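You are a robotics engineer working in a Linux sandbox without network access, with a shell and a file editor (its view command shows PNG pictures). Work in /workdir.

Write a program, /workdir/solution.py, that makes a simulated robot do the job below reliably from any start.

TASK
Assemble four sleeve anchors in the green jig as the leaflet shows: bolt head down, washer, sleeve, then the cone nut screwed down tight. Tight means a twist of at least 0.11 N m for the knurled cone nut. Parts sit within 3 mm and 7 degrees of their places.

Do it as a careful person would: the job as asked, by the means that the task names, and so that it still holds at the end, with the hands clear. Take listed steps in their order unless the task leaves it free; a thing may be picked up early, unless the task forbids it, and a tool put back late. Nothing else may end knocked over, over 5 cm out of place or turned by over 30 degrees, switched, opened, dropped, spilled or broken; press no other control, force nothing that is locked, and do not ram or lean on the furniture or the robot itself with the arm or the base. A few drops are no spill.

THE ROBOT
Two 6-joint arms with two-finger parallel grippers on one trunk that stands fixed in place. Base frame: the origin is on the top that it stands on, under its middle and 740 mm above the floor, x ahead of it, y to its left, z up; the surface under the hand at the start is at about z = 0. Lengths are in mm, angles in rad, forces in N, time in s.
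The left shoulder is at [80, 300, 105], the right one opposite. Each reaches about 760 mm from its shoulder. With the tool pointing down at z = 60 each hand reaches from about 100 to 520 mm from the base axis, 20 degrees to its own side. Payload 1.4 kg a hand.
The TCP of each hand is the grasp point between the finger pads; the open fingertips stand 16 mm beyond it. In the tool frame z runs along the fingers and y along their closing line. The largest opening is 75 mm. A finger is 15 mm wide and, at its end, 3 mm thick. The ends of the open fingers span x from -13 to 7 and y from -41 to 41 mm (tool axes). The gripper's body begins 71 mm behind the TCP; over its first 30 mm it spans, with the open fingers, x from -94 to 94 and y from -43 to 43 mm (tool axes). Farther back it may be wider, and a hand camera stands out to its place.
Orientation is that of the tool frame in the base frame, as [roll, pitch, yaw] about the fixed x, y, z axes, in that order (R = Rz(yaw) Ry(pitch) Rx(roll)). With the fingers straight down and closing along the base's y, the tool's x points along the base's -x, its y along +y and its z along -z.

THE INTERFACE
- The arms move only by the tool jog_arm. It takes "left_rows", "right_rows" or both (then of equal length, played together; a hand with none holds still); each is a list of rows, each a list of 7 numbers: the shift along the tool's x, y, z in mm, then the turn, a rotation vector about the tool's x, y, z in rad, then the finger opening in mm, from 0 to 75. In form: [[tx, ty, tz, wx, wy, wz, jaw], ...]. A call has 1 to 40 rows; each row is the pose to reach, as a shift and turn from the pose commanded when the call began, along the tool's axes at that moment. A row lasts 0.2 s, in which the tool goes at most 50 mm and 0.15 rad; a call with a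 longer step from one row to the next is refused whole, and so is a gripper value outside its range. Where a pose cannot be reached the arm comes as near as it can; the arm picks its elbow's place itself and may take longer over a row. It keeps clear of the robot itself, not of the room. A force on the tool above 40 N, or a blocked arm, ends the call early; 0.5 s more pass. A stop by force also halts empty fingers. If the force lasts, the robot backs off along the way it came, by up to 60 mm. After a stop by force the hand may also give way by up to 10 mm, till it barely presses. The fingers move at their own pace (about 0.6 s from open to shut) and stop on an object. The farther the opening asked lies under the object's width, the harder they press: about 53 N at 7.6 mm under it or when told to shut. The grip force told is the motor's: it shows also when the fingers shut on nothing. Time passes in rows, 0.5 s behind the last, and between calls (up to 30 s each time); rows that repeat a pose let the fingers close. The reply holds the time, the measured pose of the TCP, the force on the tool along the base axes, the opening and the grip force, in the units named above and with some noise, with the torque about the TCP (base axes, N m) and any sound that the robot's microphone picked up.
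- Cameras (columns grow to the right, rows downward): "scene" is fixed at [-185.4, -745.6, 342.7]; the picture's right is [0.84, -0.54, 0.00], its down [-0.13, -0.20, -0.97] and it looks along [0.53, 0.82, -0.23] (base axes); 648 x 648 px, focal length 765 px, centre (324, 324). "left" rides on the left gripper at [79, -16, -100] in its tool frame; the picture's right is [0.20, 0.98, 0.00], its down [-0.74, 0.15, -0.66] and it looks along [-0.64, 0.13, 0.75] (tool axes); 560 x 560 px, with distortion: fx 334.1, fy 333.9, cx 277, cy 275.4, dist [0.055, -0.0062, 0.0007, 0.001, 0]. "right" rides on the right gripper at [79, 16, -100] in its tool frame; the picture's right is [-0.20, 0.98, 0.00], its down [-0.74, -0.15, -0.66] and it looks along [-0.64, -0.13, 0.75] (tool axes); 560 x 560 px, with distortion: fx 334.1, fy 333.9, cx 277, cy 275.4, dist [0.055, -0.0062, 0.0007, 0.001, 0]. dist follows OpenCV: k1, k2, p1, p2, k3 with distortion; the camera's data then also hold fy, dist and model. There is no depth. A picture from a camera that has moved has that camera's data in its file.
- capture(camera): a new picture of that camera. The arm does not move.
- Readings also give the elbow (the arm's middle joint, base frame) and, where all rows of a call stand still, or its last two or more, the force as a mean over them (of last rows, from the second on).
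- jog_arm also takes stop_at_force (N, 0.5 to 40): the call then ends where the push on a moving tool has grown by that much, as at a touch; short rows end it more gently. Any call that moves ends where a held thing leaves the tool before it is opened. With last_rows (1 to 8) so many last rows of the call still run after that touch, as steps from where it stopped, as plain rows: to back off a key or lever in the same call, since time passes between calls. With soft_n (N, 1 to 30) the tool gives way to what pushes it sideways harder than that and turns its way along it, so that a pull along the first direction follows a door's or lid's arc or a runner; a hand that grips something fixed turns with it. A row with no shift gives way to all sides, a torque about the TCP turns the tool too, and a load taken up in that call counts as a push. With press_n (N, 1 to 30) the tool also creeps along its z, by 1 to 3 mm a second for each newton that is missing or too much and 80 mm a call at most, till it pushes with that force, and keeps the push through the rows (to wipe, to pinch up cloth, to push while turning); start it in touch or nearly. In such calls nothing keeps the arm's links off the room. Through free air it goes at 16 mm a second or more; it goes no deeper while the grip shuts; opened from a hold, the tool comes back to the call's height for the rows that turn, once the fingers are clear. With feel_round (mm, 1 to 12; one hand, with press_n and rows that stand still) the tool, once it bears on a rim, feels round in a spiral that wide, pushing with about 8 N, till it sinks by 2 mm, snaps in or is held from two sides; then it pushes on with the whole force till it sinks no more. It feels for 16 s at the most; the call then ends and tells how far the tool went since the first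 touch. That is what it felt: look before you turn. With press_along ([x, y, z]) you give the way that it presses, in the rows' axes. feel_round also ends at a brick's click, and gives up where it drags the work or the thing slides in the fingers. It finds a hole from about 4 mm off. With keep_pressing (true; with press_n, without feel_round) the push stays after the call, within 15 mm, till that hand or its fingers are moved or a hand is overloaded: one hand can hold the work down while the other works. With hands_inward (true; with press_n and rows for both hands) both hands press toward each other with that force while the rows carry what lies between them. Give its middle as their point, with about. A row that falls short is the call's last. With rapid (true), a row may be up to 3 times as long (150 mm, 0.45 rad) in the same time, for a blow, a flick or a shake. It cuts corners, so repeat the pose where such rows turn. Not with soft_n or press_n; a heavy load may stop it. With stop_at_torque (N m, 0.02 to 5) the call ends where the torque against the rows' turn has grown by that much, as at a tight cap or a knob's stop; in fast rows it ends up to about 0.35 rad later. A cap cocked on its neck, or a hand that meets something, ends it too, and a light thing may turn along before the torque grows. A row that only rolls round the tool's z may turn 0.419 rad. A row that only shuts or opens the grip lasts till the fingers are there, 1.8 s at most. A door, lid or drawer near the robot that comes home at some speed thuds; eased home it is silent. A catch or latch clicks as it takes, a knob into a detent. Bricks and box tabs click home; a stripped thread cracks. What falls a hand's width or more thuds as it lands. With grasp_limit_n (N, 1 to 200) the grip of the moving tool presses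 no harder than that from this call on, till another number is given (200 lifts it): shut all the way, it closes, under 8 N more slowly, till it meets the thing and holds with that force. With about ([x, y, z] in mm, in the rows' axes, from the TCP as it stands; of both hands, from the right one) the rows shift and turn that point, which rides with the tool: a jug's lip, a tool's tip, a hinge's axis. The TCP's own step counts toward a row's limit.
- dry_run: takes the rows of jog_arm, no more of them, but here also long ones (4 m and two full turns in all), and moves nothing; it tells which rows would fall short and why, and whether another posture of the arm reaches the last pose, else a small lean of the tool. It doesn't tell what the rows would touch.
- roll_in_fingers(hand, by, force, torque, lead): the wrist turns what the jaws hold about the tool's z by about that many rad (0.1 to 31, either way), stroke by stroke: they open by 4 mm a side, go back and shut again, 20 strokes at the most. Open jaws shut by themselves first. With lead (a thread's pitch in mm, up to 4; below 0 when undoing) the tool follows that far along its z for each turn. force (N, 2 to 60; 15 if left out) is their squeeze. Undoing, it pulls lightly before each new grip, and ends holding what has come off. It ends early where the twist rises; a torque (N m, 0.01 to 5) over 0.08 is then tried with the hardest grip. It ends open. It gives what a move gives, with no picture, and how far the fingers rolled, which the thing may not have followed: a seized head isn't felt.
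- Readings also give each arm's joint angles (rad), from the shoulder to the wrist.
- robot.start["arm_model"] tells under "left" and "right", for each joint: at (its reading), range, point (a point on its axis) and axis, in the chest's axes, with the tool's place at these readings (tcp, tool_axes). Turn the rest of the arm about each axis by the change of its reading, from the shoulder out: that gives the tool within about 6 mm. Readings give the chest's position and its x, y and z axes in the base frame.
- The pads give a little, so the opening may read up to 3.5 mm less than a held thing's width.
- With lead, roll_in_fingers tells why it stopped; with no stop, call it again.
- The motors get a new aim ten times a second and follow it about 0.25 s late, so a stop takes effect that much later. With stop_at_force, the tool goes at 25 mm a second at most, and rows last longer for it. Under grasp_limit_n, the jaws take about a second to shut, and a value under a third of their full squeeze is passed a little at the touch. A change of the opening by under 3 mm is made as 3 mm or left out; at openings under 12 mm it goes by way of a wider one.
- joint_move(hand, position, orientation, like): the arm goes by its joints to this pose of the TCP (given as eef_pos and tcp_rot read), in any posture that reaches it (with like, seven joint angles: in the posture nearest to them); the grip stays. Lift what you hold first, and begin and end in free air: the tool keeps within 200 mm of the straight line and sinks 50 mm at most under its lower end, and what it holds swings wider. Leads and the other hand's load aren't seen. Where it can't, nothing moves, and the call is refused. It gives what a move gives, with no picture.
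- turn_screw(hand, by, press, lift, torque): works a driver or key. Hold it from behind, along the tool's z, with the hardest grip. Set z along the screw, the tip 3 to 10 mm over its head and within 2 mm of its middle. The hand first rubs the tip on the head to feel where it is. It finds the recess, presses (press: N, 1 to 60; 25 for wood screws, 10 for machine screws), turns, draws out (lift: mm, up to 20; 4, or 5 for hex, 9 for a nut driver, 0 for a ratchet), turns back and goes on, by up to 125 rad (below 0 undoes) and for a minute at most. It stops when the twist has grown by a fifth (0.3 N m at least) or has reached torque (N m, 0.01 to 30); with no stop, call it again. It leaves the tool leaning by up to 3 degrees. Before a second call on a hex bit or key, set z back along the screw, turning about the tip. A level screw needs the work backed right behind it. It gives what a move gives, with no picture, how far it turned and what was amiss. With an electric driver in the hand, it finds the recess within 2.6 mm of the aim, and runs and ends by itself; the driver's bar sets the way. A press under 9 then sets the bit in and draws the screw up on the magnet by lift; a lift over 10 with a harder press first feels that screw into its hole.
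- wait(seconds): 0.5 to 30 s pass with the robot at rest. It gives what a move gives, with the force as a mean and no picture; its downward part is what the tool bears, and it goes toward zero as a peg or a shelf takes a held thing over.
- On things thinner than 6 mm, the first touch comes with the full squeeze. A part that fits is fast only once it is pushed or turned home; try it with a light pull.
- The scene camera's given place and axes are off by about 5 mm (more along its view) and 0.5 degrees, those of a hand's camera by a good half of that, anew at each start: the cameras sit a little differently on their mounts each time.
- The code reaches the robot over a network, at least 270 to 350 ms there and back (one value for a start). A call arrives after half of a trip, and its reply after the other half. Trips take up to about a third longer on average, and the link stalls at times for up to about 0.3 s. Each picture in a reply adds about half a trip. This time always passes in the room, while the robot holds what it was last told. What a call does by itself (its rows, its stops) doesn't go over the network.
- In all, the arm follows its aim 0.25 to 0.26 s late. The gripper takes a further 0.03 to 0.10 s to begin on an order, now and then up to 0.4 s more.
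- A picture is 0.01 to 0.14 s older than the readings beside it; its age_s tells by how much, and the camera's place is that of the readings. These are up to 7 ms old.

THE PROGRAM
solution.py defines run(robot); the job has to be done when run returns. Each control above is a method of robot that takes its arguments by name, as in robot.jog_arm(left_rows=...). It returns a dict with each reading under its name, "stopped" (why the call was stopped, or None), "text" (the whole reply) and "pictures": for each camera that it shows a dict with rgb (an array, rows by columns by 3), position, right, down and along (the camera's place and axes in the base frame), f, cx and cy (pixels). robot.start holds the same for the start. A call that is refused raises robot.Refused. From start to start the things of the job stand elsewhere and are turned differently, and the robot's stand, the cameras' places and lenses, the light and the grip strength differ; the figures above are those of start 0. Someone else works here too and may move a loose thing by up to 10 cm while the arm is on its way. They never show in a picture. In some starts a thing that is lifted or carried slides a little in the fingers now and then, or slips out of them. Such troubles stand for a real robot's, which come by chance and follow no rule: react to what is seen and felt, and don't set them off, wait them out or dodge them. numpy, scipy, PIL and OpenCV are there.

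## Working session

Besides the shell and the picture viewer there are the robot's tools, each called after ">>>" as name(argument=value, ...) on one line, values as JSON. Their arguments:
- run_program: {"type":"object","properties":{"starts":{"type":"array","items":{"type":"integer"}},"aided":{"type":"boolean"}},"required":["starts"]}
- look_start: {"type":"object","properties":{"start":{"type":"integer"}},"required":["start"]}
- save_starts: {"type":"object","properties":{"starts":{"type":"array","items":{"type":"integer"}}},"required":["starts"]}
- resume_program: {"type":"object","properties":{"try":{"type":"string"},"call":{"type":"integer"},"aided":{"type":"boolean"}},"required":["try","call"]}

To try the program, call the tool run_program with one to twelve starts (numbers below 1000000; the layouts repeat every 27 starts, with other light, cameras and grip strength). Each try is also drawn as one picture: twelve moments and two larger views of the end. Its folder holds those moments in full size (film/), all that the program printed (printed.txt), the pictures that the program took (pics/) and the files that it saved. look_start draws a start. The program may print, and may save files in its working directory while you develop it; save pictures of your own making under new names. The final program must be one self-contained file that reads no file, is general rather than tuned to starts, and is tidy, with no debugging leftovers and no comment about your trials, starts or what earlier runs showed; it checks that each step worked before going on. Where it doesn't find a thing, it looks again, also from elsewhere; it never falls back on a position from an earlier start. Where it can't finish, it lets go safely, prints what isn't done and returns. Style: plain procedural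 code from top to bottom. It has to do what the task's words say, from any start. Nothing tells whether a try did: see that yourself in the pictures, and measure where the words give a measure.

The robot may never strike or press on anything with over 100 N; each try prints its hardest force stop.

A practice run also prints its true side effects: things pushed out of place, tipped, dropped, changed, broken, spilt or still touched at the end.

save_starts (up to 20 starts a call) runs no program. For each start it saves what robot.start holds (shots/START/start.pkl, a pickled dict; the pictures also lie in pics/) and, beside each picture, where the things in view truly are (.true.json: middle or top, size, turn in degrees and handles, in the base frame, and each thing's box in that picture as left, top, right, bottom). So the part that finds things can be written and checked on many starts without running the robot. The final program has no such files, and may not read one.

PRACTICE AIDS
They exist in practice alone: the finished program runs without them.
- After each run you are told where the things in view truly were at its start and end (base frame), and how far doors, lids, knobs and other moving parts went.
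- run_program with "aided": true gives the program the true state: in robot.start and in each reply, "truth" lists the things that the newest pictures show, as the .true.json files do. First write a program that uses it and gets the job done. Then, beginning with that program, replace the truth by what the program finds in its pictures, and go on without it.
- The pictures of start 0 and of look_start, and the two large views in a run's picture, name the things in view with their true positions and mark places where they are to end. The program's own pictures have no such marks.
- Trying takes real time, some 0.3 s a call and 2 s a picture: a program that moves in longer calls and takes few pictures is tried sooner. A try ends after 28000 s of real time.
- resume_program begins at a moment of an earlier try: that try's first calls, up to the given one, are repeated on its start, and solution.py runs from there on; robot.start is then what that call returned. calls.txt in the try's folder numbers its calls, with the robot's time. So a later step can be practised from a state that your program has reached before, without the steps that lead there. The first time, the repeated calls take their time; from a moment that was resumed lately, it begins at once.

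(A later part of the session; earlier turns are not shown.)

```bash
cd /workdir; cat src/p2b_locate.py src/p2c_parts.py
```

```text
# ---------------------------------------------------------------- calibration from pictures

JITTER = np.diag(np.r_[np.full(3, 0.3), np.full(3, 0.13 * DEG), np.full(9, 1e-4)] ** 2)
PLATES = {"jig": (210, 70, 14), "rack": (230, 120, 9), "board": (230, 120, 9)}


def absorb(rate, prior, step, posterior):
    """Kalman update from a fit whose unknowns depend on the calibration by rate. Parts follow their fixtures."""
    gain = world["spread"] @ rate.T @ np.linalg.inv(prior)
    before = {name: fixture_pose(name) for name in world["found"]}
    world["state"] = world["state"] + gain @ step
    for part in world["parts"]:
        if part["pose"] is not None:
            nearest = min(before, key=lambda name: np.linalg.norm(before[name][:2, 3] - part["pose"][:2, 3]))
            nearest = nearest if part["socket"] is None else "jig"
            part["pose"] = fixture_pose(nearest) @ inv(before[nearest]) @ part["pose"]
    spread = world["spread"] - gain @ (prior - posterior) @ gain.T
    world["spread"] = (spread + spread.T) / 2


def calibrate_mount(view):
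    """Find how the camera sits on the gripper, from the outlines of the open fingers."""
    hand, edges = view["hand"], []
    for sign in (1, -1):
        finger = (FINGER_EDGES + [0, view["opening"] / 2, 0, 0, 0, 0]) * [1, sign, 1, 1, sign, 1]
        inner_face_shows = view["opening"] / 2 - sign * CAMERA_MOUNT[hand][1, 3] > 20
        edges.append(finger[(FINGER_EDGES[:, 0] > 5) | inner_face_shows])
    form, slots = shape(edges, []), SLOT[hand][MOUNT]
    mount = camera_mount(hand, arm_error(hand))

    def pose_of(step):
        return inv(mount @ nudged(np.eye(4), step, np.zeros(3)))

    shifts = np.pad(grid(*[np.arange(-8, 8.1)] * 3), ((0, 0), (0, 3)))
    shifts = shifts[(np.abs(shifts[:, :3]) <= 3.5 * np.sqrt(np.diag(world["spread"]))[slots[:3]]).all(1)]
    guess = shifts[outline_scores(view, form, pose_of(shifts), pose_of(np.zeros(6)), []).argmax()]
    rate = np.eye(len(world["state"]))[slots]
    prior = rate @ world["spread"] @ rate.T + np.diag(np.r_[np.full(3, 0.15), np.full(3, 1e-4)] ** 2)
    step, posterior, matches = solve_edges([(view, form, pose_of, [])], prior, (3, 2, 1.6, 1.6), guess)
    if quality(matches) > 0.35:
        absorb(rate, prior, step, posterior)
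    return quality(matches) > 0.35


def modelled_camera(view, state):
    error = state[..., SLOT[view["hand"]]]
    return modelled_pose(view["hand"], view["q"], error) @ camera_mount(view["hand"], error)


def camera_prior(view):
    """The camera's pose by the calibration, and how its errors and the fixtures' depend on that."""
    count = len(world["state"])
    camera = modelled_camera(view, world["state"])
    rate = np.vstack([gap(camera, modelled_camera(view, world["state"] + np.eye(count) * 1e-5)).T / 1e-5, np.eye(count)[48:]])
    return camera, rate, rate @ world["spread"] @ rate.T + JITTER


def fixture_term(view, name, camera, centre=0.0):
    """The unknowns are the errors of the camera's pose and of the fixtures' places, counted from centre."""
    place, slots = world["state"][SLOT[name]], SLOT[name] - 42

    def pose_of(step):
        step = step + centre
        return inv(nudged(camera, step, camera[:3, 3])) @ flat_pose(*np.moveaxis(place + step[..., slots], -1, 0))

    return view, SHAPES[name], pose_of, screens_for(view, camera, name)


def reaches_from(pixels):
    widest = np.clip(pixels, 2.6, 20)
    return [*np.geomspace(widest, 1.6, int(np.log(widest / 1.6) / 0.45) + 2), 1.6]


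def doubt_in_pixels(term, prior):
    """How many points of a term's edges show, and how far they may lie from where they are expected."""
    view, form, pose_of, screens = term
    points = visible_edges(view, form, pose_of(np.zeros(len(prior))), screens)[0]
    if len(points) == 0:
        return 0, 0.0
    steps = np.vstack([np.zeros(len(prior)), np.linalg.cholesky(prior).T * 1e-3])
    pixels = project(view, apply(pose_of(steps), points[::5]))
    return len(points), np.median(np.sqrt(((pixels[1:] - pixels[0]) ** 2).sum((0, 2)))) * 1e3


def free_pixels(view):
    """Where the gripper and what it holds leave the picture free."""
    if "free" not in view:
        rows, columns = view["rgb"].shape[:2]
        pixels = grid(np.arange(2, columns, 4), np.arange(2, rows, 4))
        covered = np.any([covers(view, solids, pose, pixels) for solids, pose in screens_for(view, None)], 0)
        covered = cv2.dilate(covered.reshape(columns // 4, -1).T.astype(np.float32), np.ones((3, 3)))
        view["free"] = 1 - cv2.resize(covered, (columns, rows))
    return view["free"]


def colour_maps(view):
    """Logarithms: brightness, how green (as against purple), and how blue (as against orange)."""
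    red, green, blue = np.moveaxis(np.log(cv2.GaussianBlur(view["rgb"].astype(np.float32), (0, 0), 1.0) + 6), 2, 0)
    return np.dstack([(red + green + blue) / 3, 2 * green - red - blue, blue - red])


def seen_at(view, camera, points):
    """The colours that the picture has at points of the room, and which of these show."""
    local = local_points(camera, points)
    pixels = project(view, local)
    return sample(colour_maps(view), pixels), in_picture(view, local, pixels, 1) & (sample(free_pixels(view), pixels) > 0.9)


def plate_guesses(view, name, camera):
    """The likeliest places (x, y, yaw) of a fixture's plate, from its rim in a top view of the table."""
    length, width, height = PLATES[name]
    steps = np.arange(-420, 421, 3.0)
    points = np.c_[grid(steps, steps) + camera[:2, 3], np.full(len(steps) ** 2, height)]
    colours, shows = seen_at(view, camera, points)
    shows &= np.linalg.norm(points[:, :2] - camera[:2, 3], axis=1) < 2 * camera[2, 3]
    if world["leaflet"] is not None:
        shows &= local_points(world["leaflet"], points)[:, 0] < 0
    unlike = (colours @ ([0.3, -1, -0.5] if name == "jig" else [1, 1.5, 0])).reshape(len(steps), -1).astype(np.float32)
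    slopes = np.array([cv2.Sobel(unlike, -1, *way) / 8 for way in ((0, 1), (1, 0))])
    slopes *= cv2.erode(shows.reshape(unlike.shape).astype(np.float32), np.ones((3, 3))) / (np.hypot(*slopes) + 0.05)
    cells, guesses = grid(*[np.arange(-147, 148, 3.0)] * 2), []
    for yaw in np.arange(0, np.pi, 3 * DEG):
        axes = spin(Z, yaw)[:2, :2]
        outside = np.abs(cells @ axes) - [length / 2, width / 2]
        rim = np.exp(-0.5 * (outside / 3.5) ** 2) * (outside[:, ::-1] < 0) * np.sign(cells @ axes) * [1.4, 1]
        score = 0
        for axis, weights in zip(axes.T, rim.T):
            across = np.tensordot(axis, slopes, 1) ** 3 / ((slopes ** 2).sum(0) + 1e-6)
            score += cv2.filter2D(across.astype(np.float32), -1, weights.reshape(99, 99).astype(np.float32),
                                  borderType=cv2.BORDER_CONSTANT)
        guesses.append((score.max() / np.abs(rim).sum(), *points[score.argmax(), :2], yaw))
    chosen = []
    for score, *place in sorted(guesses, reverse=True):
        apart = [np.hypot(*np.subtract(place, other)[:2]) > 25 or abs(wrap(place[2] - other[2], np.pi)) > 0.25 for other in chosen]
        if score > 0.1 and all(apart):
            chosen.append(np.array(place))
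    return chosen[:3]


def search_fixture(view, names, camera, fit):
    """Look all over the picture for one of some fixtures that have the same plate, given the fit so far.

    Gives its name, the unknowns of its fit and whether enough of it shows to place it anew; or None.
    """
    best, found = 0.5, None
    for place in plate_guesses(view, names[0], nudged(camera, fit["step"], camera[:3, 3])):
        if best > 0.76 or any(np.linalg.norm(place[:2] - world["state"][SLOT[other]][:2]) < 80 for other in fit["names"]):
            continue
        for name, turn in [(name, turn) for name in names for turn in (0, np.pi)][:1 if "jig" in names else 4]:
            slots, loose, centre = SLOT[name] - 42, fit["posterior"].copy(), fit["step"].copy()
            loose[slots], loose[:, slots] = 0, 0
            loose[slots, slots] = np.array([60, 60, 0.5]) ** 2
            centre[slots] = place + [0, 0, turn] - world["state"][SLOT[name]]
            centre[slots[2]] = wrap(centre[slots[2]], np.pi if name == "jig" else 2 * np.pi)
            step, _, (match,) = best_fit([fixture_term(view, name, camera, centre)], loose, reaches_from(20))
            rim = match["points"][match["good"] > 0.4, :2] / PLATES[name][:2] * 2
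            ends, sides = ((rim > 0.97).sum(0) >= 4) * 1 + ((rim < -0.97).sum(0) >= 4)
            if quality([match]) > best:
                best = quality([match])
                found = name, centre + step, best > 0.72 and ends > 0 and ends + sides >= (4 if name == "board" else 2 + (best < 0.78))
    return found


def fit_fixtures(view, names, camera, prior, guess):
    """Fit the named fixtures together. Gives None unless the picture bears them all out."""
    step, posterior, matches = solve_edges([fixture_term(view, name, camera) for name in names], prior, (2.4, 1.6, 1.6), guess)
    qualities = [quality([match]) for match in matches]
    if min(qualities) > 0.45 and step @ np.linalg.solve(prior, step) < 60:
        return dict(names=names, step=step, posterior=posterior, qualities=qualities)
    return None


def locate(view, search=False, learn=True):
    """Fit the camera and the fixtures to a picture; with learn, correct the calibration by it.

    With search, fixtures that are unknown or not where they were are looked for all over the picture.
    """
    hand = view["hand"]
    view["mount"] = camera_mount(hand, arm_error(hand))
    camera, rate, prior = camera_prior(view)
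    fit, due = dict(names=[], step=np.zeros(len(prior)), posterior=prior, qualities=[]), []
    shown = {name: doubt_in_pixels(fixture_term(view, name, camera), prior) for name in sorted(world["found"])}
    for name in sorted(shown, key=lambda name: -shown[name][0] / (shown[name][1] + 2)):
        term = fixture_term(view, name, camera, fit["step"])
        count, doubt = doubt_in_pixels(term, fit["posterior"])
        if count >= (25 if fit["names"] else 50):
            due.append(name)
            step, _, matches = best_fit([term], fit["posterior"], reaches_from(2.5 * doubt))
            if quality(matches) > np.interp(doubt, [1.5, 4, 12], [0.45, 0.66, 0.76]):
                fit = fit_fixtures(view, fit["names"] + [name], camera, prior, fit["step"] + step) or fit
    for alike in (("jig",), ("rack", "board")) if search else ():
        found = None if all(name in fit["names"] for name in alike) else search_fixture(view, alike, camera, fit)
        if found is None or found[0] in fit["names"]:
            continue
        (name, step, sure), slots = found, SLOT[found[0]] - 42
        tried = fit_fixtures(view, fit["names"] + [name], camera, prior, step) if name in world["found"] else None
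        if tried is not None and tried["qualities"][-1] > 0.68:
            fit = tried
        elif sure:
            place_fixture(name, world["state"][SLOT[name]] + step[slots])
            camera, rate, prior = camera_prior(view)
            step[slots] = 0
            fit = fit_fixtures(view, fit["names"] + [name], camera, prior, step) or dict(names=[], step=0 * step, posterior=prior)
        else:
            world["hints"].append((world["state"][SLOT[name]] + step[slots])[:2])
    view.update(pose=nudged(camera, fit["step"], camera[:3, 3]), fixtures=fit["names"],
                missed=[name for name in due if name not in fit["names"]])
    if learn:
        absorb(rate, prior, fit["step"], fit["posterior"])
        view["mount"] = camera_mount(hand, arm_error(hand))
        arms[hand]["fix"] = inv(modelled_pose(hand, view["q"], arm_error(hand))) @ view["pose"] @ inv(view["mount"])
    return fit


def loosen(shift):
    """Allow for the fixtures having been nudged."""
    world["spread"][48:, 48:] += np.diag(np.tile([shift, shift, shift / 100], 3) ** 2)


def place_fixture(name, place):
    """Note where a fixture now stands. What was on it has gone along."""
    slots, before = SLOT[name], fixture_pose(name)
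    world["state"][slots] = place
    for part in world["parts"]:
        if part["pose"] is not None and (np.abs(local_points(before, part["pose"][:3, 3])[:2]) * 2 < PLATES[name][:2]).all():
            part["pose"] = fixture_pose(name) @ inv(before) @ part["pose"]
    world["spread"][slots], world["spread"][:, slots] = 0, 0
    world["spread"][slots, slots] = np.array([60, 60, 0.5]) ** 2
    world["found"].add(name)



def find_leaflet(views):
    """Find the leaflet's stand: paper on its face, and wood before it and beside it."""
    slope, across, up = spin(Y, LEAN), np.linspace(-195, 195, 27), np.linspace(5, 130, 9)
    paper = np.vstack([grid([0], across, [3, 9, 25, 60]), grid([0], [-204, -195, 195, 204], up)]) @ slope.T
    wood = np.vstack([grid([-3, -9, -20], across, [0]), grid([0], [-225, -216, 216, 225], up) @ slope.T])
    points, signs = np.vstack([paper, wood]), np.r_[np.ones(len(paper)), -np.ones(len(wood))]
    maps = [np.clip((colour_maps(view)[..., 2] + 0.24) / 0.08, -1, 1) * (view["rgb"].min(2) < 235) * free_pixels(view) for view in views]
    place, scatter = np.array([430.0, 0, 0]), np.array([70, 220, 0.25])
    for count in (6000, 2500, 1500, 800, 500, 300, 300):
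        places = place + np.vstack([np.zeros(3), world["random"].normal(size=(count - 1, 3))]) * scatter
        scores, room = np.zeros(count), apply(flat_pose(*places.T), points)
        for view, paperness in zip(views, maps):
            local = local_points(view["pose"], room)
            pixels = project(view, local)
            near = np.linalg.norm(local, axis=-1) < 2 * view["pose"][2, 3]
            scores += (sample(paperness.astype(np.float32), pixels) * in_picture(view, local, pixels) * near) @ signs
        place, scatter = places[scores.argmax()], scatter * [0.48, 0.42, 0.52]
    if scores.max() > 100:
        world["leaflet"] = flat_pose(*place)
    return scores.max()


# ---------------------------------------------------------------- parts in pictures

KINDS = ("bolt", "washer", "sleeve", "nut")
LENGTH = {"bolt": 80.4, "washer": 4.0, "sleeve": 58.0, "nut": 20.0}
RADIUS = {"bolt": 6.0, "washer": 14.9, "sleeve": 8.85, "nut": 9.17}
FULL_COUNT = {"bolt": 100, "washer": 80, "sleeve": 100, "nut": 80}      # edge points that show of a whole part
SEAT = {"bolt": 20.55, "washer": 28.55, "sleeve": 32.55, "nut": 90.2}   # the height of its lower end in the jig
RIM, BOLT_TIP = 28.0, SEAT["bolt"] + LENGTH["bolt"]
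TABLE = grid(np.arange(120, 391, 10.0), np.arange(-340, 341, 10.0))     # places where a part might be set down
TOPS = {"jig": [(0, 105, 35, 20.0)], "rack": [(0, 115, 60, 12.0), (32, 110, 20, 28.0)], "board": [(0, 115, 60, 12.0)]}
LEAFLET = solid(np.vstack([grid([-5, 200], [-220, 220], [0]), grid([92], [-220, 220], [270])]))


def support(points):
    """The height of what lies under points: the table, or a fixture's top."""
    height = np.zeros(len(points))
    for name in world["found"]:
        local = local_points(fixture_pose(name), points)
        for y, a, b, top in TOPS[name]:
            height[(np.abs(local[:, 0]) < a) & (np.abs(local[:, 1] - y) < b)] = top
    return height


def middle(kind, pose):
    return spot(pose, [0, 0, LENGTH[kind] / 2])


def upright(pose):
    return pose[2, 2] > 0.9


def turned_over(kind, pose):
    return pose @ frame(spin(X, np.pi), [0, 0, LENGTH[kind]])


def socket_pose(socket, height):
    return fixture_pose("jig") @ frame(p=[SOCKETS[socket], 0, height])


def stack_of(socket):
    return {part["kind"]: part for part in world["parts"] if part["socket"] == socket}


def lying_pose(kind):
    """A part on its side, with its middle over the origin."""
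    droop, high = (2.8 * DEG, 9.9) if kind == "bolt" else (0.0, RADIUS[kind])
    return frame(spin(Y, np.pi / 2 + droop), [-LENGTH[kind] / 2, 0, high])


def rest_poses(kind):
    """The ways that a part can rest on a top, each with its height there and a point that shows its colour."""
    yaws = np.arange(0, 60 if kind == "bolt" else 1, 15) * DEG
    poses = [(frame(spin(Z, yaw)), LENGTH[kind]) for yaw in yaws]
    if kind == "nut":
        poses.append((turned_over(kind, np.eye(4)), 0.0))
    if kind != "washer":
        yaws = np.arange(0, 180 if kind == "sleeve" else 360, {"bolt": 5, "sleeve": 7.5, "nut": 18}[kind]) * DEG
        poses += [(frame(spin(Z, yaw)) @ lying_pose(kind), LENGTH[kind] / 2) for yaw in yaws]
    return poses


def part_spread(kind, pose, shift, lean, rise):
    """How far a resting part may be from a pose: across, in height, and turned about its middle."""
    yaw = 8 * DEG if kind == "bolt" or abs(pose[2, 2]) < 0.5 else 1e-3
    return np.diag(np.array([shift, shift, rise, lean, lean, yaw]) ** 2)


def part_term(view, kind, pose, skip=None):
    back, pivot = inv(view["pose"]), middle(kind, pose)
    return view, SHAPES[kind], lambda step: back @ nudged(pose, step, pivot), screens_for(view, view["pose"], skip)


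def fit_part(views, kind, pose, shift, skip=None, lean=0.4 * DEG, rise=0.6):
    """Fit a part near a pose to pictures. Gives its pose, the fit's quality and the share of it that shows."""
    terms = [part_term(view, kind, pose, skip) for view in views]
    counts = [len(visible_edges(view, form, pose_of(np.zeros(6)), screens)[0]) for view, form, pose_of, screens in terms]
    terms = [term for term, count in zip(terms, counts) if count >= 18]
    if not terms:
        return pose, 0.0, 0.0
    scale = max(view["f"] / np.linalg.norm(view["pose"][:3, 3] - pose[:3, 3]) for view, *_ in terms)
    spread, doubt = part_spread(kind, pose, shift, lean, rise), max(shift, rise)
    step, _, matches = best_fit(terms, spread, reaches_from(2 * doubt * scale), rounds=int(doubt > 1))
    return nudged(pose, step, middle(kind, pose)), quality(matches), sum(counts) / FULL_COUNT[kind]


def fit_either_way(views, kind, pose, shift, skip=None):
    """As fit_part, but a nut may also have its cone at the other end."""
    fit = fit_part(views, kind, pose, shift, skip)
    if kind == "nut" and fit[2] > 0.5:
        other = fit_part(views, kind, turned_over(kind, fit[0]), 1.5, skip)
        say("either", round(fit[1], 2), round(other[1], 2))
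        return other if other[1] > fit[1] + 0.02 else fit
    return fit


def tint(view, kind):
    """How much each pixel looks like the metal of a kind of part."""
    if "tints" not in view:
        bright, green, blue = np.moveaxis(colour_maps(view), 2, 0)
        wood_bright, wood_blue = (cv2.medianBlur(np.uint8(np.clip(layer * 40 + shift, 0, 255)), 81) / 40 - shift / 40
                                  for layer, shift in ((bright, 0), (blue, 128)))
        stands_out = np.maximum(np.minimum(blue - wood_blue - 0.1, blue + 0.42) / 0.12,
                                np.minimum(np.abs(bright - wood_bright) - 0.25, blue + 0.2) / 0.1)
        steel, brass = np.minimum(stands_out, (0.22 - green) / 0.08), np.minimum((green - 0.2) / 0.12, (-0.5 - blue) / 0.2)
        view["tints"] = np.clip([steel, brass], 0, 1).astype(np.float32)
    return view["tints"][int(kind == "sleeve")]


def unexplained(view, kind):
    """The pixels (every second one) that have a kind's colour where nothing known stands."""
    rows, columns = view["rgb"].shape[:2]
    pixels = grid(np.arange(0, columns, 2), np.arange(0, rows, 2))
    pixels = pixels[(tint(view, kind) * free_pixels(view))[pixels[:, 1], pixels[:, 0]] > 0.6]
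    mask, camera = np.zeros((rows // 2, columns // 2), np.uint8), view["pose"]
    if len(pixels):
        way = rays(view, pixels) @ camera[:3, :3].T
        floor = camera[:3, 3] - way * (camera[2, 3] - 15) / np.minimum(way[:, 2:], -1e-3)
        keep = (way[:, 2] < -0.55) & (floor[:, 0] > 0) & (np.linalg.norm(floor[:, :2], axis=1) < 800)
        for arm in arms.values():
            keep &= np.linalg.norm(floor[:, :2] - arm["foot"][:2] + [20, 0], axis=1) > 75
        known = [(SHAPES[part["kind"]]["solids"], part["pose"]) for part in world["parts"] if part["pose"] is not None]
        known += [(SHAPES["jig"]["solids"][1:], fixture_pose("jig"))] * ("jig" in world["found"] and kind != "sleeve")
        known += [([LEAFLET], world["leaflet"])] * (world["leaflet"] is not None)
        for solids, pose in known:
            for offset in ((2, 2), (2, -2), (-2, 2), (-2, -2)):
                if keep.any():
                    keep[keep] = ~covers(view, solids, inv(camera) @ pose, pixels[keep] + offset)
        mask[pixels[keep, 1] // 2, pixels[keep, 0] // 2] = 1
    return mask


def part_guesses(view, kind, pixels):
    """The likeliest resting poses of a part that shows at some of the pixels."""
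    camera, guesses = view["pose"], []
    way = rays(view, pixels) @ camera[:3, :3].T
    for rest, along in rest_poses(kind):
        mark = spot(rest, [0, 0, along])
        for height in (0.0, 12.0, 20.0, 28.0):
            poses = shifted(rest, camera[:3, 3] - way * (camera[2, 3] - height - mark[2]) / way[:, 2:] - mark)
            poses = inv(camera) @ poses[support(middle(kind, poses)) == height]
            if len(poses):
                scores = outline_scores(view, SHAPES[kind], poses, poses[len(poses) // 2], [])
                guesses.append((scores.max(), camera @ poses[scores.argmax()]))
    guesses.sort(key=lambda guess: -guess[0])
    standing = [pose for _, pose in guesses if abs(pose[2, 2]) > 0.5][:3]
    lying = [pose for _, pose in guesses if abs(pose[2, 2]) < 0.5][:3]
    return standing + lying + [turned_over(kind, pose) for pose in lying[:1] if kind == "nut"]


def tint_share(views, kind, pose):
    """How much of a part at a pose has its colour."""
    points = apply(pose, np.vstack([polygon(0.8 * RADIUS[kind], share * LENGTH[kind], 8) for share in (0.1, 0.5, 0.75, 1)]))
    values = []
    for view in views:
        local = local_points(view["pose"], points)
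        pixels = project(view, local)
        shows = in_picture(view, local, pixels) & (sample(free_pixels(view), pixels) > 0.9)
        values += list(sample(tint(view, kind), pixels[shows]))
    return np.mean(values) if values else 0.0


def is_free(kind, pose):
    """Whether no known part stands in the room that a part at this pose needs."""
    def core(kind, pose):
        return apply(pose, np.outer(np.linspace(0.15, 0.85, 6), Z * LENGTH[kind]))

    return all(np.linalg.norm(core(kind, pose)[:, None] - core(part["kind"], part["pose"]), axis=2).min() > 11
               for part in world["parts"] if part["pose"] is not None)


def add_part(kind, pose, socket=None):
    world["parts"].append(dict(kind=kind, pose=pose, socket=socket))


def forget(part):
    world["parts"] = [other for other in world["parts"] if other is not part]


def count_of(kind):
    return sum(part["kind"] == kind for part in world["parts"])


def usual_places(kind):
    """Where a part of a kind is apt to be: in the rack, or next on a stack in the jig. Gives poses and sockets."""
    places = []
    if kind in ("bolt", "washer") and "rack" in world["found"]:
        y, z = (32.0, 12.0) if kind == "bolt" else (-32.0, 21.0)
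        places += [(fixture_pose("rack") @ frame(p=[x, y, z]), None) for x in PEGS]
    for socket in range(4 * ("jig" in world["found"])):
        if len(stack_of(socket)) == KINDS.index(kind):
            heights = np.arange(SEAT[kind], BOLT_TIP, 3) if kind == "nut" else [SEAT[kind]]
            places += [(socket_pose(socket, height), socket) for height in heights]
    return places


def find_parts(views, kind):
    """Add the parts of a kind that the pictures show, till there are four."""
    fits = [(*fit_part(views, kind, pose, 0.7), socket) for pose, socket in usual_places(kind) if count_of(kind) < 4]
    for pose, good, shown, socket in sorted(fits, key=lambda fit: -fit[1]):
        say("usual", kind, round(good, 2), round(shown, 1), socket)
        if count_of(kind) < 4 and good > 0.52 and shown > 0.6 and (kind not in stack_of(socket) if socket is not None else is_free(kind, pose)):
            add_part(kind, pose, socket)
    for view in views:
        for _ in range(2):
            if count_of(kind) == 4:
                return
            mask, before = unexplained(view, kind), count_of(kind)
            count, labels = cv2.connectedComponents(cv2.dilate(mask, cv2.getStructuringElement(cv2.MORPH_ELLIPSE, (7, 7))))
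            sizes = np.bincount(labels[mask > 0], minlength=count)
            for label in [label for label in np.argsort(-sizes)[:7] if 10 < sizes[label] < 2500]:
                pixels = np.argwhere(labels == label)[:, ::-1] * 2.0
                fits = [fit_part([view], kind, pose, 1.0) for pose in part_guesses(view, kind, pixels)]
                fits = [fit_part(views, kind, pose, 1.0) for pose, good, shown in fits if good > 0.45 and is_free(kind, pose)]
                if fits and count_of(kind) < 4:
                    pose, good, shown = max(fits, key=lambda fit: fit[1] * min(fit[2], 1.2) ** 0.3)
                    pose, good, shown = fit_either_way(views, kind, pose, 1.0)
                    doubted = any(np.linalg.norm(middle(kind, pose) - place) < 6 for place in world["mistaken"])
                    say("guess", kind, round(good, 2), round(shown, 1), round(tint_share(views, kind, pose), 2), pose[2, 2].round(), middle(kind, pose).round())
                    if good > 0.55 and shown > 0.8 and not doubted and tint_share(views, kind, pose) > (0.5 if kind == "sleeve" else 0.2):
                        add_part(kind, pose)
            if count_of(kind) == before:
                break


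def fit_grip(view, part, shift, pitch):
    """Fit a held part to a picture. Gives its pose in the tool's frame and the fit's quality."""
    grip, back, pivot = part["grip"], inv(view["mount"]), np.array([0, 0, 8.0])
    axes = np.eye(6)
    axes[3:, 3:] = np.c_[np.cross(Y, grip[:3, 2]), Y, grip[:3, 2]]
    sizes = np.array([shift, 0.35, shift, 0.6 * DEG, pitch, 6 * DEG if part["kind"] == "bolt" else 1e-3])
    term = view, SHAPES[part["kind"]], lambda step: back @ nudged(grip, step, pivot), screens_for(view, None, part)
    step, _, matches = best_fit([term], axes * sizes ** 2 @ axes.T, reaches_from(5 * shift))
    return nudged(grip, step, pivot), quality(matches)


def find_bare_table(views):
    """Which places of TABLE have only wood around them in some picture."""
    bare = np.zeros(len(TABLE), bool)
    for view in views:
        colours, shows = seen_at(view, view["pose"], np.pad(TABLE, ((0, 0), (0, 1))))
        plain = shows & (support(np.pad(TABLE, ((0, 0), (0, 1)))) == 0)
        if plain.sum() > 150:
            unlike = colours - np.median(colours[plain], 0)
            bare |= plain & (np.abs(unlike + [0.15, 0, 0]) < [0.5, 0.12, 0.17]).all(1)
    return np.array([bare[np.linalg.norm(TABLE - place, axis=1) < 32].all() for place in TABLE])
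```

```bash
cd /workdir; cat src/p3_motion.py; cat src/zdev.py
```

```text
# ---------------------------------------------------------------- clearance
# The arm and its load are balls (x, y, z, radius). All else is blocks with rounded upright corners.

def balls_along(a, b, count):
    return np.linspace(a, b, count)


def finger_balls():
    """The tips are made a little thin: their place is known best, so they may come nearer to things."""
    levels = np.array([13.6, 10, 6, 1, -5, -12, -20, -29, -39, -50])
    radius = np.interp(-levels, [-14, 12, 40, 55], [1.7, 3.9, 9.6, 12.5])
    back = np.interp(-levels, [-15, 12, 38, 50], [-6.8, -28, -52, -78]) + radius
    rows = [balls_along([6.5 - r, r, z, r], [x, r, z, r], 5) for z, r, x in zip(levels, radius, back)]
    balls = np.vstack(rows + [[[-82, 8, -61, 9], [-82, 20, -61, 9]]])
    balls[balls[:, 2] > 0, 3] -= 1.5
    return balls


FINGER_BALLS = finger_balls()
BODY_BALLS = np.vstack([np.c_[grid([-82, -60, -38, -16, -3], [-31, -10, 10, 31]), np.tile([-74, 13], (20, 1))],
                        [[-44, 0, -105, 33], [-44, 0, -140, 33], [-78, 0, -100, 21]]])
PART_BALLS = {
    "bolt": np.vstack([balls_along([0, 0, 8, 6], [0, 0, 74.5, 6], 10), np.c_[polygon(7, 4, 6), np.full(6, 4)]]),
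    "washer": np.c_[polygon(13, 2, 14), np.full(14, 2)],
    "sleeve": np.vstack([balls_along([0, 0, 9, 9], [0, 0, 49, 9], 6)] + [np.c_[polygon(6, z, 6), np.full(6, 3)] for z in (3, 55)]),
    "nut": np.vstack([np.c_[polygon(4.4, 3, 6), np.full(6, 3)], np.c_[polygon(5.4, 16, 6), np.full(6, 4)], [[0, 0, 10, 9.3]]])}


def tool_balls(hand, opening, load=None):
    """The gripper and its camera, and a load (kind, pose in the tool's frame)."""
    finger, camera = FINGER_BALLS + [0, opening / 2, 0, 0], CAMERA_MOUNT[hand][:3, 3]
    balls = [finger, finger * [1, -1, 1, 1], BODY_BALLS, balls_along([-5, camera[1] / 3, -125, 8], [*camera, 8], 6),
             [[*(camera + [2, 0, -3]), 18]]]
    if load is not None:
        balls.append(np.c_[apply(load[1], PART_BALLS[load[0]][:, :3]), PART_BALLS[load[0]][:, 3]])
    return np.vstack(balls)


def link_balls(hand, q):
    points = chain(hand, q)[1]
    elbow, wrist, centre = points[..., 2, :], points[..., 3, :], points[..., 4, :]
    centres = np.stack([centre, wrist] + [wrist + (elbow - wrist) * share for share in (0.25, 0.5, 0.75, 1)], -2)
    return centres, np.array([50, 48, 40, 38, 42, 55.0])


def block(pose, half, corner=0.0, owner=None, tool_only=False):
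    half = np.array(half, float)
    return dict(back=inv(pose), middle=pose[:3, 3], half=half, corner=corner, owner=owner, tool_only=tool_only,
                extent=np.abs(pose[:3, :3]) @ half)


def column(pose, radius, low, high, owner=None, tool_only=False):
    middle = pose @ frame(p=[0, 0, (low + high) / 2])
    return block(middle, [radius, radius, (high - low) / 2], radius, owner, tool_only)


def part_blocks(part, pose):
    spans = {"bolt": [(6.2, 0, 80.5), (11, 0, 8)], "washer": [(15, 0, 4)], "sleeve": [(9, 0, 58)], "nut": [(9.4, 0, 20)]}
    return [column(pose, *span, owner=part) for span in spans[part["kind"]]]


def obstacles(hand):
    """All that the arm has to keep clear of. Till the table has been looked over, it keeps high and near."""
    other = HANDS[hand == "left"]
    blocks = [block(frame(p=[0, 0, -500]), [2000, 2000, 500 + world["ceiling"]], owner="table"),
              column(np.eye(4), 56, 0, 150), column(frame(p=[-20, 0, 0]), 50, 150, 800)]
    blocks += [column(frame(p=arms[name]["foot"] * [1, 1, 0]), 58, 0, 160, tool_only=name == hand) for name in HANDS]
    if world["leaflet"] is None:
        blocks.append(block(frame(p=[885, 0, 0]), [500, 2000, 2000]))
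    else:
        blocks.append(block(world["leaflet"] @ frame(spin(Y, LEAN)) @ frame(p=[96, 0, 130]), [100, 218, 160]))
    pieces = {"jig": [(0, 0, 105, 35, 20, 0)] + [(x, 0, 18, 18, 28, 18) for x in SOCKETS],
              "rack": [(0, 0, 115, 60, 12, 0), (0, 32, 110, 20, 28, 0)] + [(x, -32, 5, 5, 24, 5) for x in PEGS],
              "board": [(0, 0, 115, 60, 12, 0)] + [(x, y, 5, 5, top, 5) for x in PEGS for y, top in ((32, 31), (-32, 18))]}
    for name in sorted(world["found"]):
        blocks += [block(fixture_pose(name) @ frame(p=[x, y, top / 2]), [a, b, top / 2], corner, name)
                   for x, y, a, b, top, corner in pieces[name]]
    for part in world["parts"]:
        if part["pose"] is not None:
            blocks += part_blocks(part, part["pose"])
    blocks.append(block(true_pose(other) @ frame(p=[0, 0, -75]), [100, 70, 95], 40, other))
    blocks += [block(frame(p=centre), [radius] * 3, radius, other) for centre, radius in zip(*link_balls(other, arms[other]["q"]))]
    return blocks


def block_distance(box, points):
    local = np.abs(points @ box["back"][:3, :3].T + box["back"][:3, 3]) - box["half"]
    flat = local[..., :2] + box["corner"]
    side = np.linalg.norm(np.maximum(flat, 0), axis=-1) + np.minimum(flat.max(-1), 0) - box["corner"]
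    return np.hypot(np.maximum(side, 0), np.maximum(local[..., 2], 0)) + np.minimum(np.maximum(side, local[..., 2]), 0)


def clearances(hand, q, balls, blocks, far=25.0, high=25.0):
    """For each posture (rows) the clearance from each block, and last from the arm's own upper arm.

    They are counted up to far, and up to high for the first block, which as a rule is the table.
    """
    tool = apply(true_pose(hand, q), balls[:, :3])
    links, thick = link_balls(hand, q)
    out = np.tile(np.r_[high, np.full(len(blocks), far)], (len(q), 1))
    for centres, radii, is_tool in ((tool, balls[:, 3], True), (links, thick, False)):
        least, most = (centres - radii[:, None]).min(1), (centres + radii[:, None]).max(1)
        for k, box in enumerate(blocks):
            extent = box["extent"] + (far if k else high)
            near = np.flatnonzero(((least < box["middle"] + extent) & (most > box["middle"] - extent)).all(1))
            if len(near) and (is_tool or not box["tool_only"]):
                out[near, k] = np.minimum(out[near, k], (block_distance(box, centres[near]) - radii).min(1))
    points = chain(hand, q)[1]
    upper, offset = points[:, 2:3] - points[:, 1:2], tool - points[:, 1:2]
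    share = np.clip((offset * upper).sum(-1) / (upper ** 2).sum(-1), 0, 1)
    out[:, -1] = np.minimum((np.linalg.norm(offset - share[..., None] * upper, axis=-1) - balls[:, 3]).min(1) - 48, far)
    return out


def load_of(hand):
    part = arms[hand]["held"]
    return None if part is None else (part["kind"], part["grip"])


# ---------------------------------------------------------------- moving

class Trouble(Exception):
    """A step could not be done as planned."""


def play(hand, q, jaw=None, free=True, **options):
    """Take the arm through the postures q, one to a row. With free, the tool is known to touch nothing."""
    arm, reply = arms[hand], None
    arm["jaw"] = arm["jaw"] if jaw is None else float(np.clip(jaw, 0, 75))
    for first in range(0, len(q), 40):
        poses = chain(hand, np.array(q[first:first + 40]))[0]
        steps = inv(arm["aim"]) @ poses
        rows = np.c_[steps[:, :3, 3], rotvec(steps[:, :3, :3]), np.full(len(steps), arm["jaw"])]
        reply = note_reading(world["robot"].jog_arm(**{hand + "_rows": rows.tolist()}, **options))
        miss = gap(poses[-1], arm["read"])
        astray = free and (np.abs(miss[:3]).max() > 7 or np.abs(miss[3:]).max() > 3 * DEG)
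        if reply["stopped"] or "out of reach" in reply["text"] or astray:
            arm["aim"] = arm["read"]
            break
        arm["aim"] = nudged(poses[-1], miss * 0.25 * free, poses[-1][:3, 3])
    if arm["held"] is not None and arm["opening"] < 2 * RADIUS[arm["held"]["kind"]] - 6:
        raise Trouble("the %s has left the fingers" % arm["held"]["kind"])
    return reply


def aimed(hand):
    return ideal_angles(hand, arms[hand]["aim"])[0]


def paced(hand, path, step, turn=0.11):
    """Postures along a path of postures, one to a row, starting and ending gently."""
    poses = chain(hand, path)[0]
    moves = gap(poses[:-1], poses[1:])
    rows = np.maximum(np.linalg.norm(moves[:, :3], axis=1) / step, np.linalg.norm(moves[:, 3:], axis=1) / turn)
    rows = np.r_[0, np.cumsum(np.maximum(rows, np.abs(np.diff(path, axis=0)).max(1) / 0.14) + 1e-9)]
    count = int(rows[-1] + 1.9) if rows[-1] > 1 else 1
    speed = np.minimum(1, np.minimum(np.arange(count) + 1.2, count - np.arange(count)) / 2)
    along = np.cumsum(speed) / speed.sum() * rows[-1]
    return np.stack([np.interp(along, rows, joint) for joint in path.T], 1)


def straight(hand, A, B, count=12):
    """The postures, and the room that the joints have left, along a straight way of the tool."""
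    way = gap(A, B)
    return motor_angles(hand, nudged(A, np.linspace(0, 1, count)[:, None] * way, A[:3, 3]))


def glide(hand, T, step=12.0, jaw=None, free=True, **options):
    """Move the tool in a straight line to the true pose T."""
    path, room = straight(hand, true_pose(hand, aimed(hand)), T)
    if room[-1] < -0.02:
        raise Trouble("a pose is out of reach")
    limits = arms[hand]["range"]
    return play(hand, paced(hand, np.clip(path, limits[:, 0], limits[:, 1]), step), jaw, free, **options)


def way_through(corners, count=36):
    """A smooth path from the first to the last of four postures, drawn toward the middle two."""
    t = np.linspace(0, 1, count)[:, None]
    weights = np.hstack([(1 - t) ** 3, 3 * t * (1 - t) ** 2, 3 * t * t * (1 - t), t ** 3])
    return weights @ corners


def find_way(hand, goal, opening, height):
    """A clear path of postures to the goal, or None. Near its ends it may be as close to things as they are."""
    start, limits, blocks = aimed(hand), arms[hand]["range"], obstacles(hand)
    balls = tool_balls(hand, opening, load_of(hand))
    margin, taper = np.r_[max(height - world["ceiling"], 14), np.full(len(blocks), 14.0)], np.r_[0.3, np.full(len(blocks), 0.2)]
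    ends = clearances(hand, np.array([start, goal]), balls, blocks, 15.0, margin[0] + 2)
    raise_tool, rng = np.array([0, -0.3, -0.05, 0.15, 0, 0]), world["random"]
    for scatter, count in ((0, 1), (0.05, 14), (0.15, 24), (0.3, 30), (0.5, 30)):
        shares = np.array([1, 2]) / 3 if count == 1 else np.sort(rng.uniform(-0.1, 1.1, (count, 2)))
        inner = start + shares.reshape(count, 2, 1) * (goal - start) + rng.normal(size=(count, 2, 6)) * scatter * [0.6, 0.6, 1, 1, 0.7, 1]
        inner += rng.uniform(0, 1, (count, 2, 1)) * raise_tool * (count > 1) * (1 + 3 * scatter)
        inner = np.clip(inner, limits[:, 0] + 0.03, limits[:, 1] - 0.03)
        paths = way_through(np.concatenate([np.tile(start, (count, 1, 1)), inner, np.tile(goal, (count, 1, 1))], 1))
        places = chain(hand, paths)[0][..., :3, 3]
        strides = np.linalg.norm(np.diff(places, axis=1), axis=-1) + 60 * np.abs(np.diff(paths, axis=1)).max(-1)
        for k in np.argsort(strides.sum(1)):
            done = np.r_[0, np.cumsum(strides[k])]
            along = np.linspace(0, done[-1], int(done[-1] / 7) + 3)
            path = np.stack([np.interp(along, done, joint) for joint in paths[k].T], 1)
            need = np.minimum(ends[0] + taper * along[:, None], ends[1] + taper * along[::-1, None]) - 1.5
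            need = np.minimum(need, np.where(ends[0] < 0, ends[0] - 2, margin))
            clear = clearances(hand, path, balls, blocks, 15.0, margin[0] + 2)
            if (clear >= need).all() and ideal_angles(hand, chain(hand, path)[0])[1].min() > 4:
                return path
    return None


def travel(hand, T, jaw=None):
    """Take the tool to the true pose T by a clear way."""
    arm = arms[hand]
    arm["fix"] = np.eye(4)
    goal, room = motor_angles(hand, T)
    ways = (find_way(hand, goal, max(arm["opening"], jaw or 0), height) for height in (62.0, 14.0) if room > -0.01)
    path = next((way for way in ways if way is not None), None)
    if path is None:
        raise Trouble("there is no clear way")
    reply = play(hand, paced(hand, path, 30.0), jaw)
    if reply["stopped"] or np.linalg.norm(true_pose(hand)[:3, 3] - T[:3, 3]) > 10:
        raise Trouble("the arm did not get there: %s" % reply["stopped"])


def feasible(hand, poses, balls, blocks, margin):
    """The postures for many poses of the tool, and the least clearance of each; below 0 where out of reach."""
    q, room = motor_angles(hand, poses)
    clear, reach = np.full(len(q), -1.0), room > margin
    if reach.any():
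        clear[reach] = clearances(hand, q[reach], balls, blocks).min(1)
    return q, clear, room


def effort(hand, q):
    return np.abs((q - arms[hand]["q"]) * [1.5, 1, 1, 1, 1, 0.7]).max(-1)


def view_poses(hand, target, distance, heading=None):
    """Tool poses that show the target, the best first. heading is the way that the camera should face."""
    rng, count = world["random"], 700
    lean = rng.normal(size=(count, 3)) * [0.3, 0.3, 0]
    R = rot(lean) @ spin(Z, rng.uniform(-np.pi, np.pi, count)) @ spin(Y, np.pi)
    mount = camera_mount(hand, arm_error(hand))
    ray = R @ mount[:3, :3] @ unit(np.array([0, -0.45, 1]))
    poses = frame(R, target - ray * distance * rng.uniform(0.85, 1.15, (count, 1)) - R @ mount[:3, 3])
    q, clear, _ = feasible(hand, poses, tool_balls(hand, 75, load_of(hand)), obstacles(hand), 0.04)
    cost = 0.3 * effort(hand, q) + 1.2 * np.arccos(-ray[:, 2])
    if heading is not None:
        cost += 0.6 * np.abs(wrap(np.arctan2(-R[:, 1, 0], -R[:, 0, 0]) - heading))
    return [poses[k] for k in np.argsort(cost) if clear[k] > 16]


def look(hand, search=False):
    """Take a picture with a hand's camera, and find the camera's place from it."""
    arm = arms[hand]
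    view = make_view(hand, world["robot"].capture(camera=hand)["pictures"][hand])
    if not arm["mounted"] and arm["opening"] > 70:
        arm["mounted"] = calibrate_mount(view)
    loosen(0.04)
    locate(view, search)
    return view


def park(hand):
    """Have an arm stand high at its own side."""
    for swing in (-0.75, -0.5, -1.0):
        if not arms[hand]["parked"]:
            try:
                travel(hand, chain(hand, np.array([swing, -0.35, 1.25, 1.45, np.pi / 2, 0]))[0], None if arms[hand]["held"] else 75)
                arms[hand]["parked"] = True
            except Trouble:
                continue


def make_way(hand):
    park(HANDS[hand == "left"])
    arms[hand]["parked"] = False


def look_at(target, distance, heading=None, hands=HANDS):
    """Go where a camera shows a place on the table, and search its picture. Gives the view in a list, if there is one."""
    target = np.r_[target[:2], 10.0]
    for hand in sorted(hands, key=lambda hand: np.linalg.norm(arms[hand]["foot"] - target) - 150 * bool(arms[hand]["held"])):
        make_way(hand)
        for T in view_poses(hand, target, distance, heading)[:3]:
            try:
                travel(hand, T, None if arms[hand]["held"] else 75)
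            except Trouble:
                continue
            return [look(hand, True)]
    return []


# ---- development logging (not part of the final program)
import pickle, copy, time, traceback
_LOG = []
_run = run
_OFF = _RESUME[0] if '_RESUME' in globals() else 0
def say(*a):
    with open('say.txt', 'a') as f: print('[%d %.0fs]' % (len(_LOG) + _OFF, _LOG[-1]['t']) if _LOG else '', *a, file=f)
def _snap(): return copy.deepcopy(({a: b for a, b in world.items() if a not in ('robot', 'views', 'dbg', 'slopes')}, arms))
class _Robot:
    def __init__(s, robot): s.robot = robot; s.start = robot.start; s.Refused = robot.Refused; s.t = 0
    def __getattr__(s, name):
        def call(**k):
            snap = _snap() if name == 'capture' else None
            r = getattr(s.robot, name)(**k); s.t = r.get('t', s.t)
            e = {a: b for a, b in r.items() if a != 'pictures'}
            e['pictures'] = {c: {a: b for a, b in p.items() if a != 'rgb'} for c, p in r.get('pictures', {}).items()}
            _LOG.append(dict(name=name, args=k, reply=e, snap=snap, t=s.t, cpu=time.process_time()))
            if r.get('stopped'): say('STOPPED', r['stopped'])
            if name == 'jog_arm' and ('sound' in r['text'] or 'thud' in r['text'] or 'hear' in r['text']): say('SOUND', r['text'][-200:])
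            return r
        return call
def run(robot):
    np.set_printoptions(precision=2, suppress=True, linewidth=200)
    try:
        if _OFF:
            w, a = pickle.loads(zlib.decompress(base64.b64decode(_RESUME[1]))); world.update(w); arms.update(a); world['robot'] = _Robot(robot)
            resumed(world['robot'])
        else: _run(_Robot(robot))
    except Exception:
        say(traceback.format_exc()); print(traceback.format_exc()[-160:])
    finally:
        st = dict(robot.start, offset=_OFF); st['pictures'] = {c: {a: b for a, b in p.items() if a != 'rgb'} for c, p in st.get('pictures', {}).items()}
        pickle.dump((st, _LOG, _snap()), open('log.pkl', 'wb'))
        print('cpu', round(time.process_time()), 'calls', len(_LOG))
```

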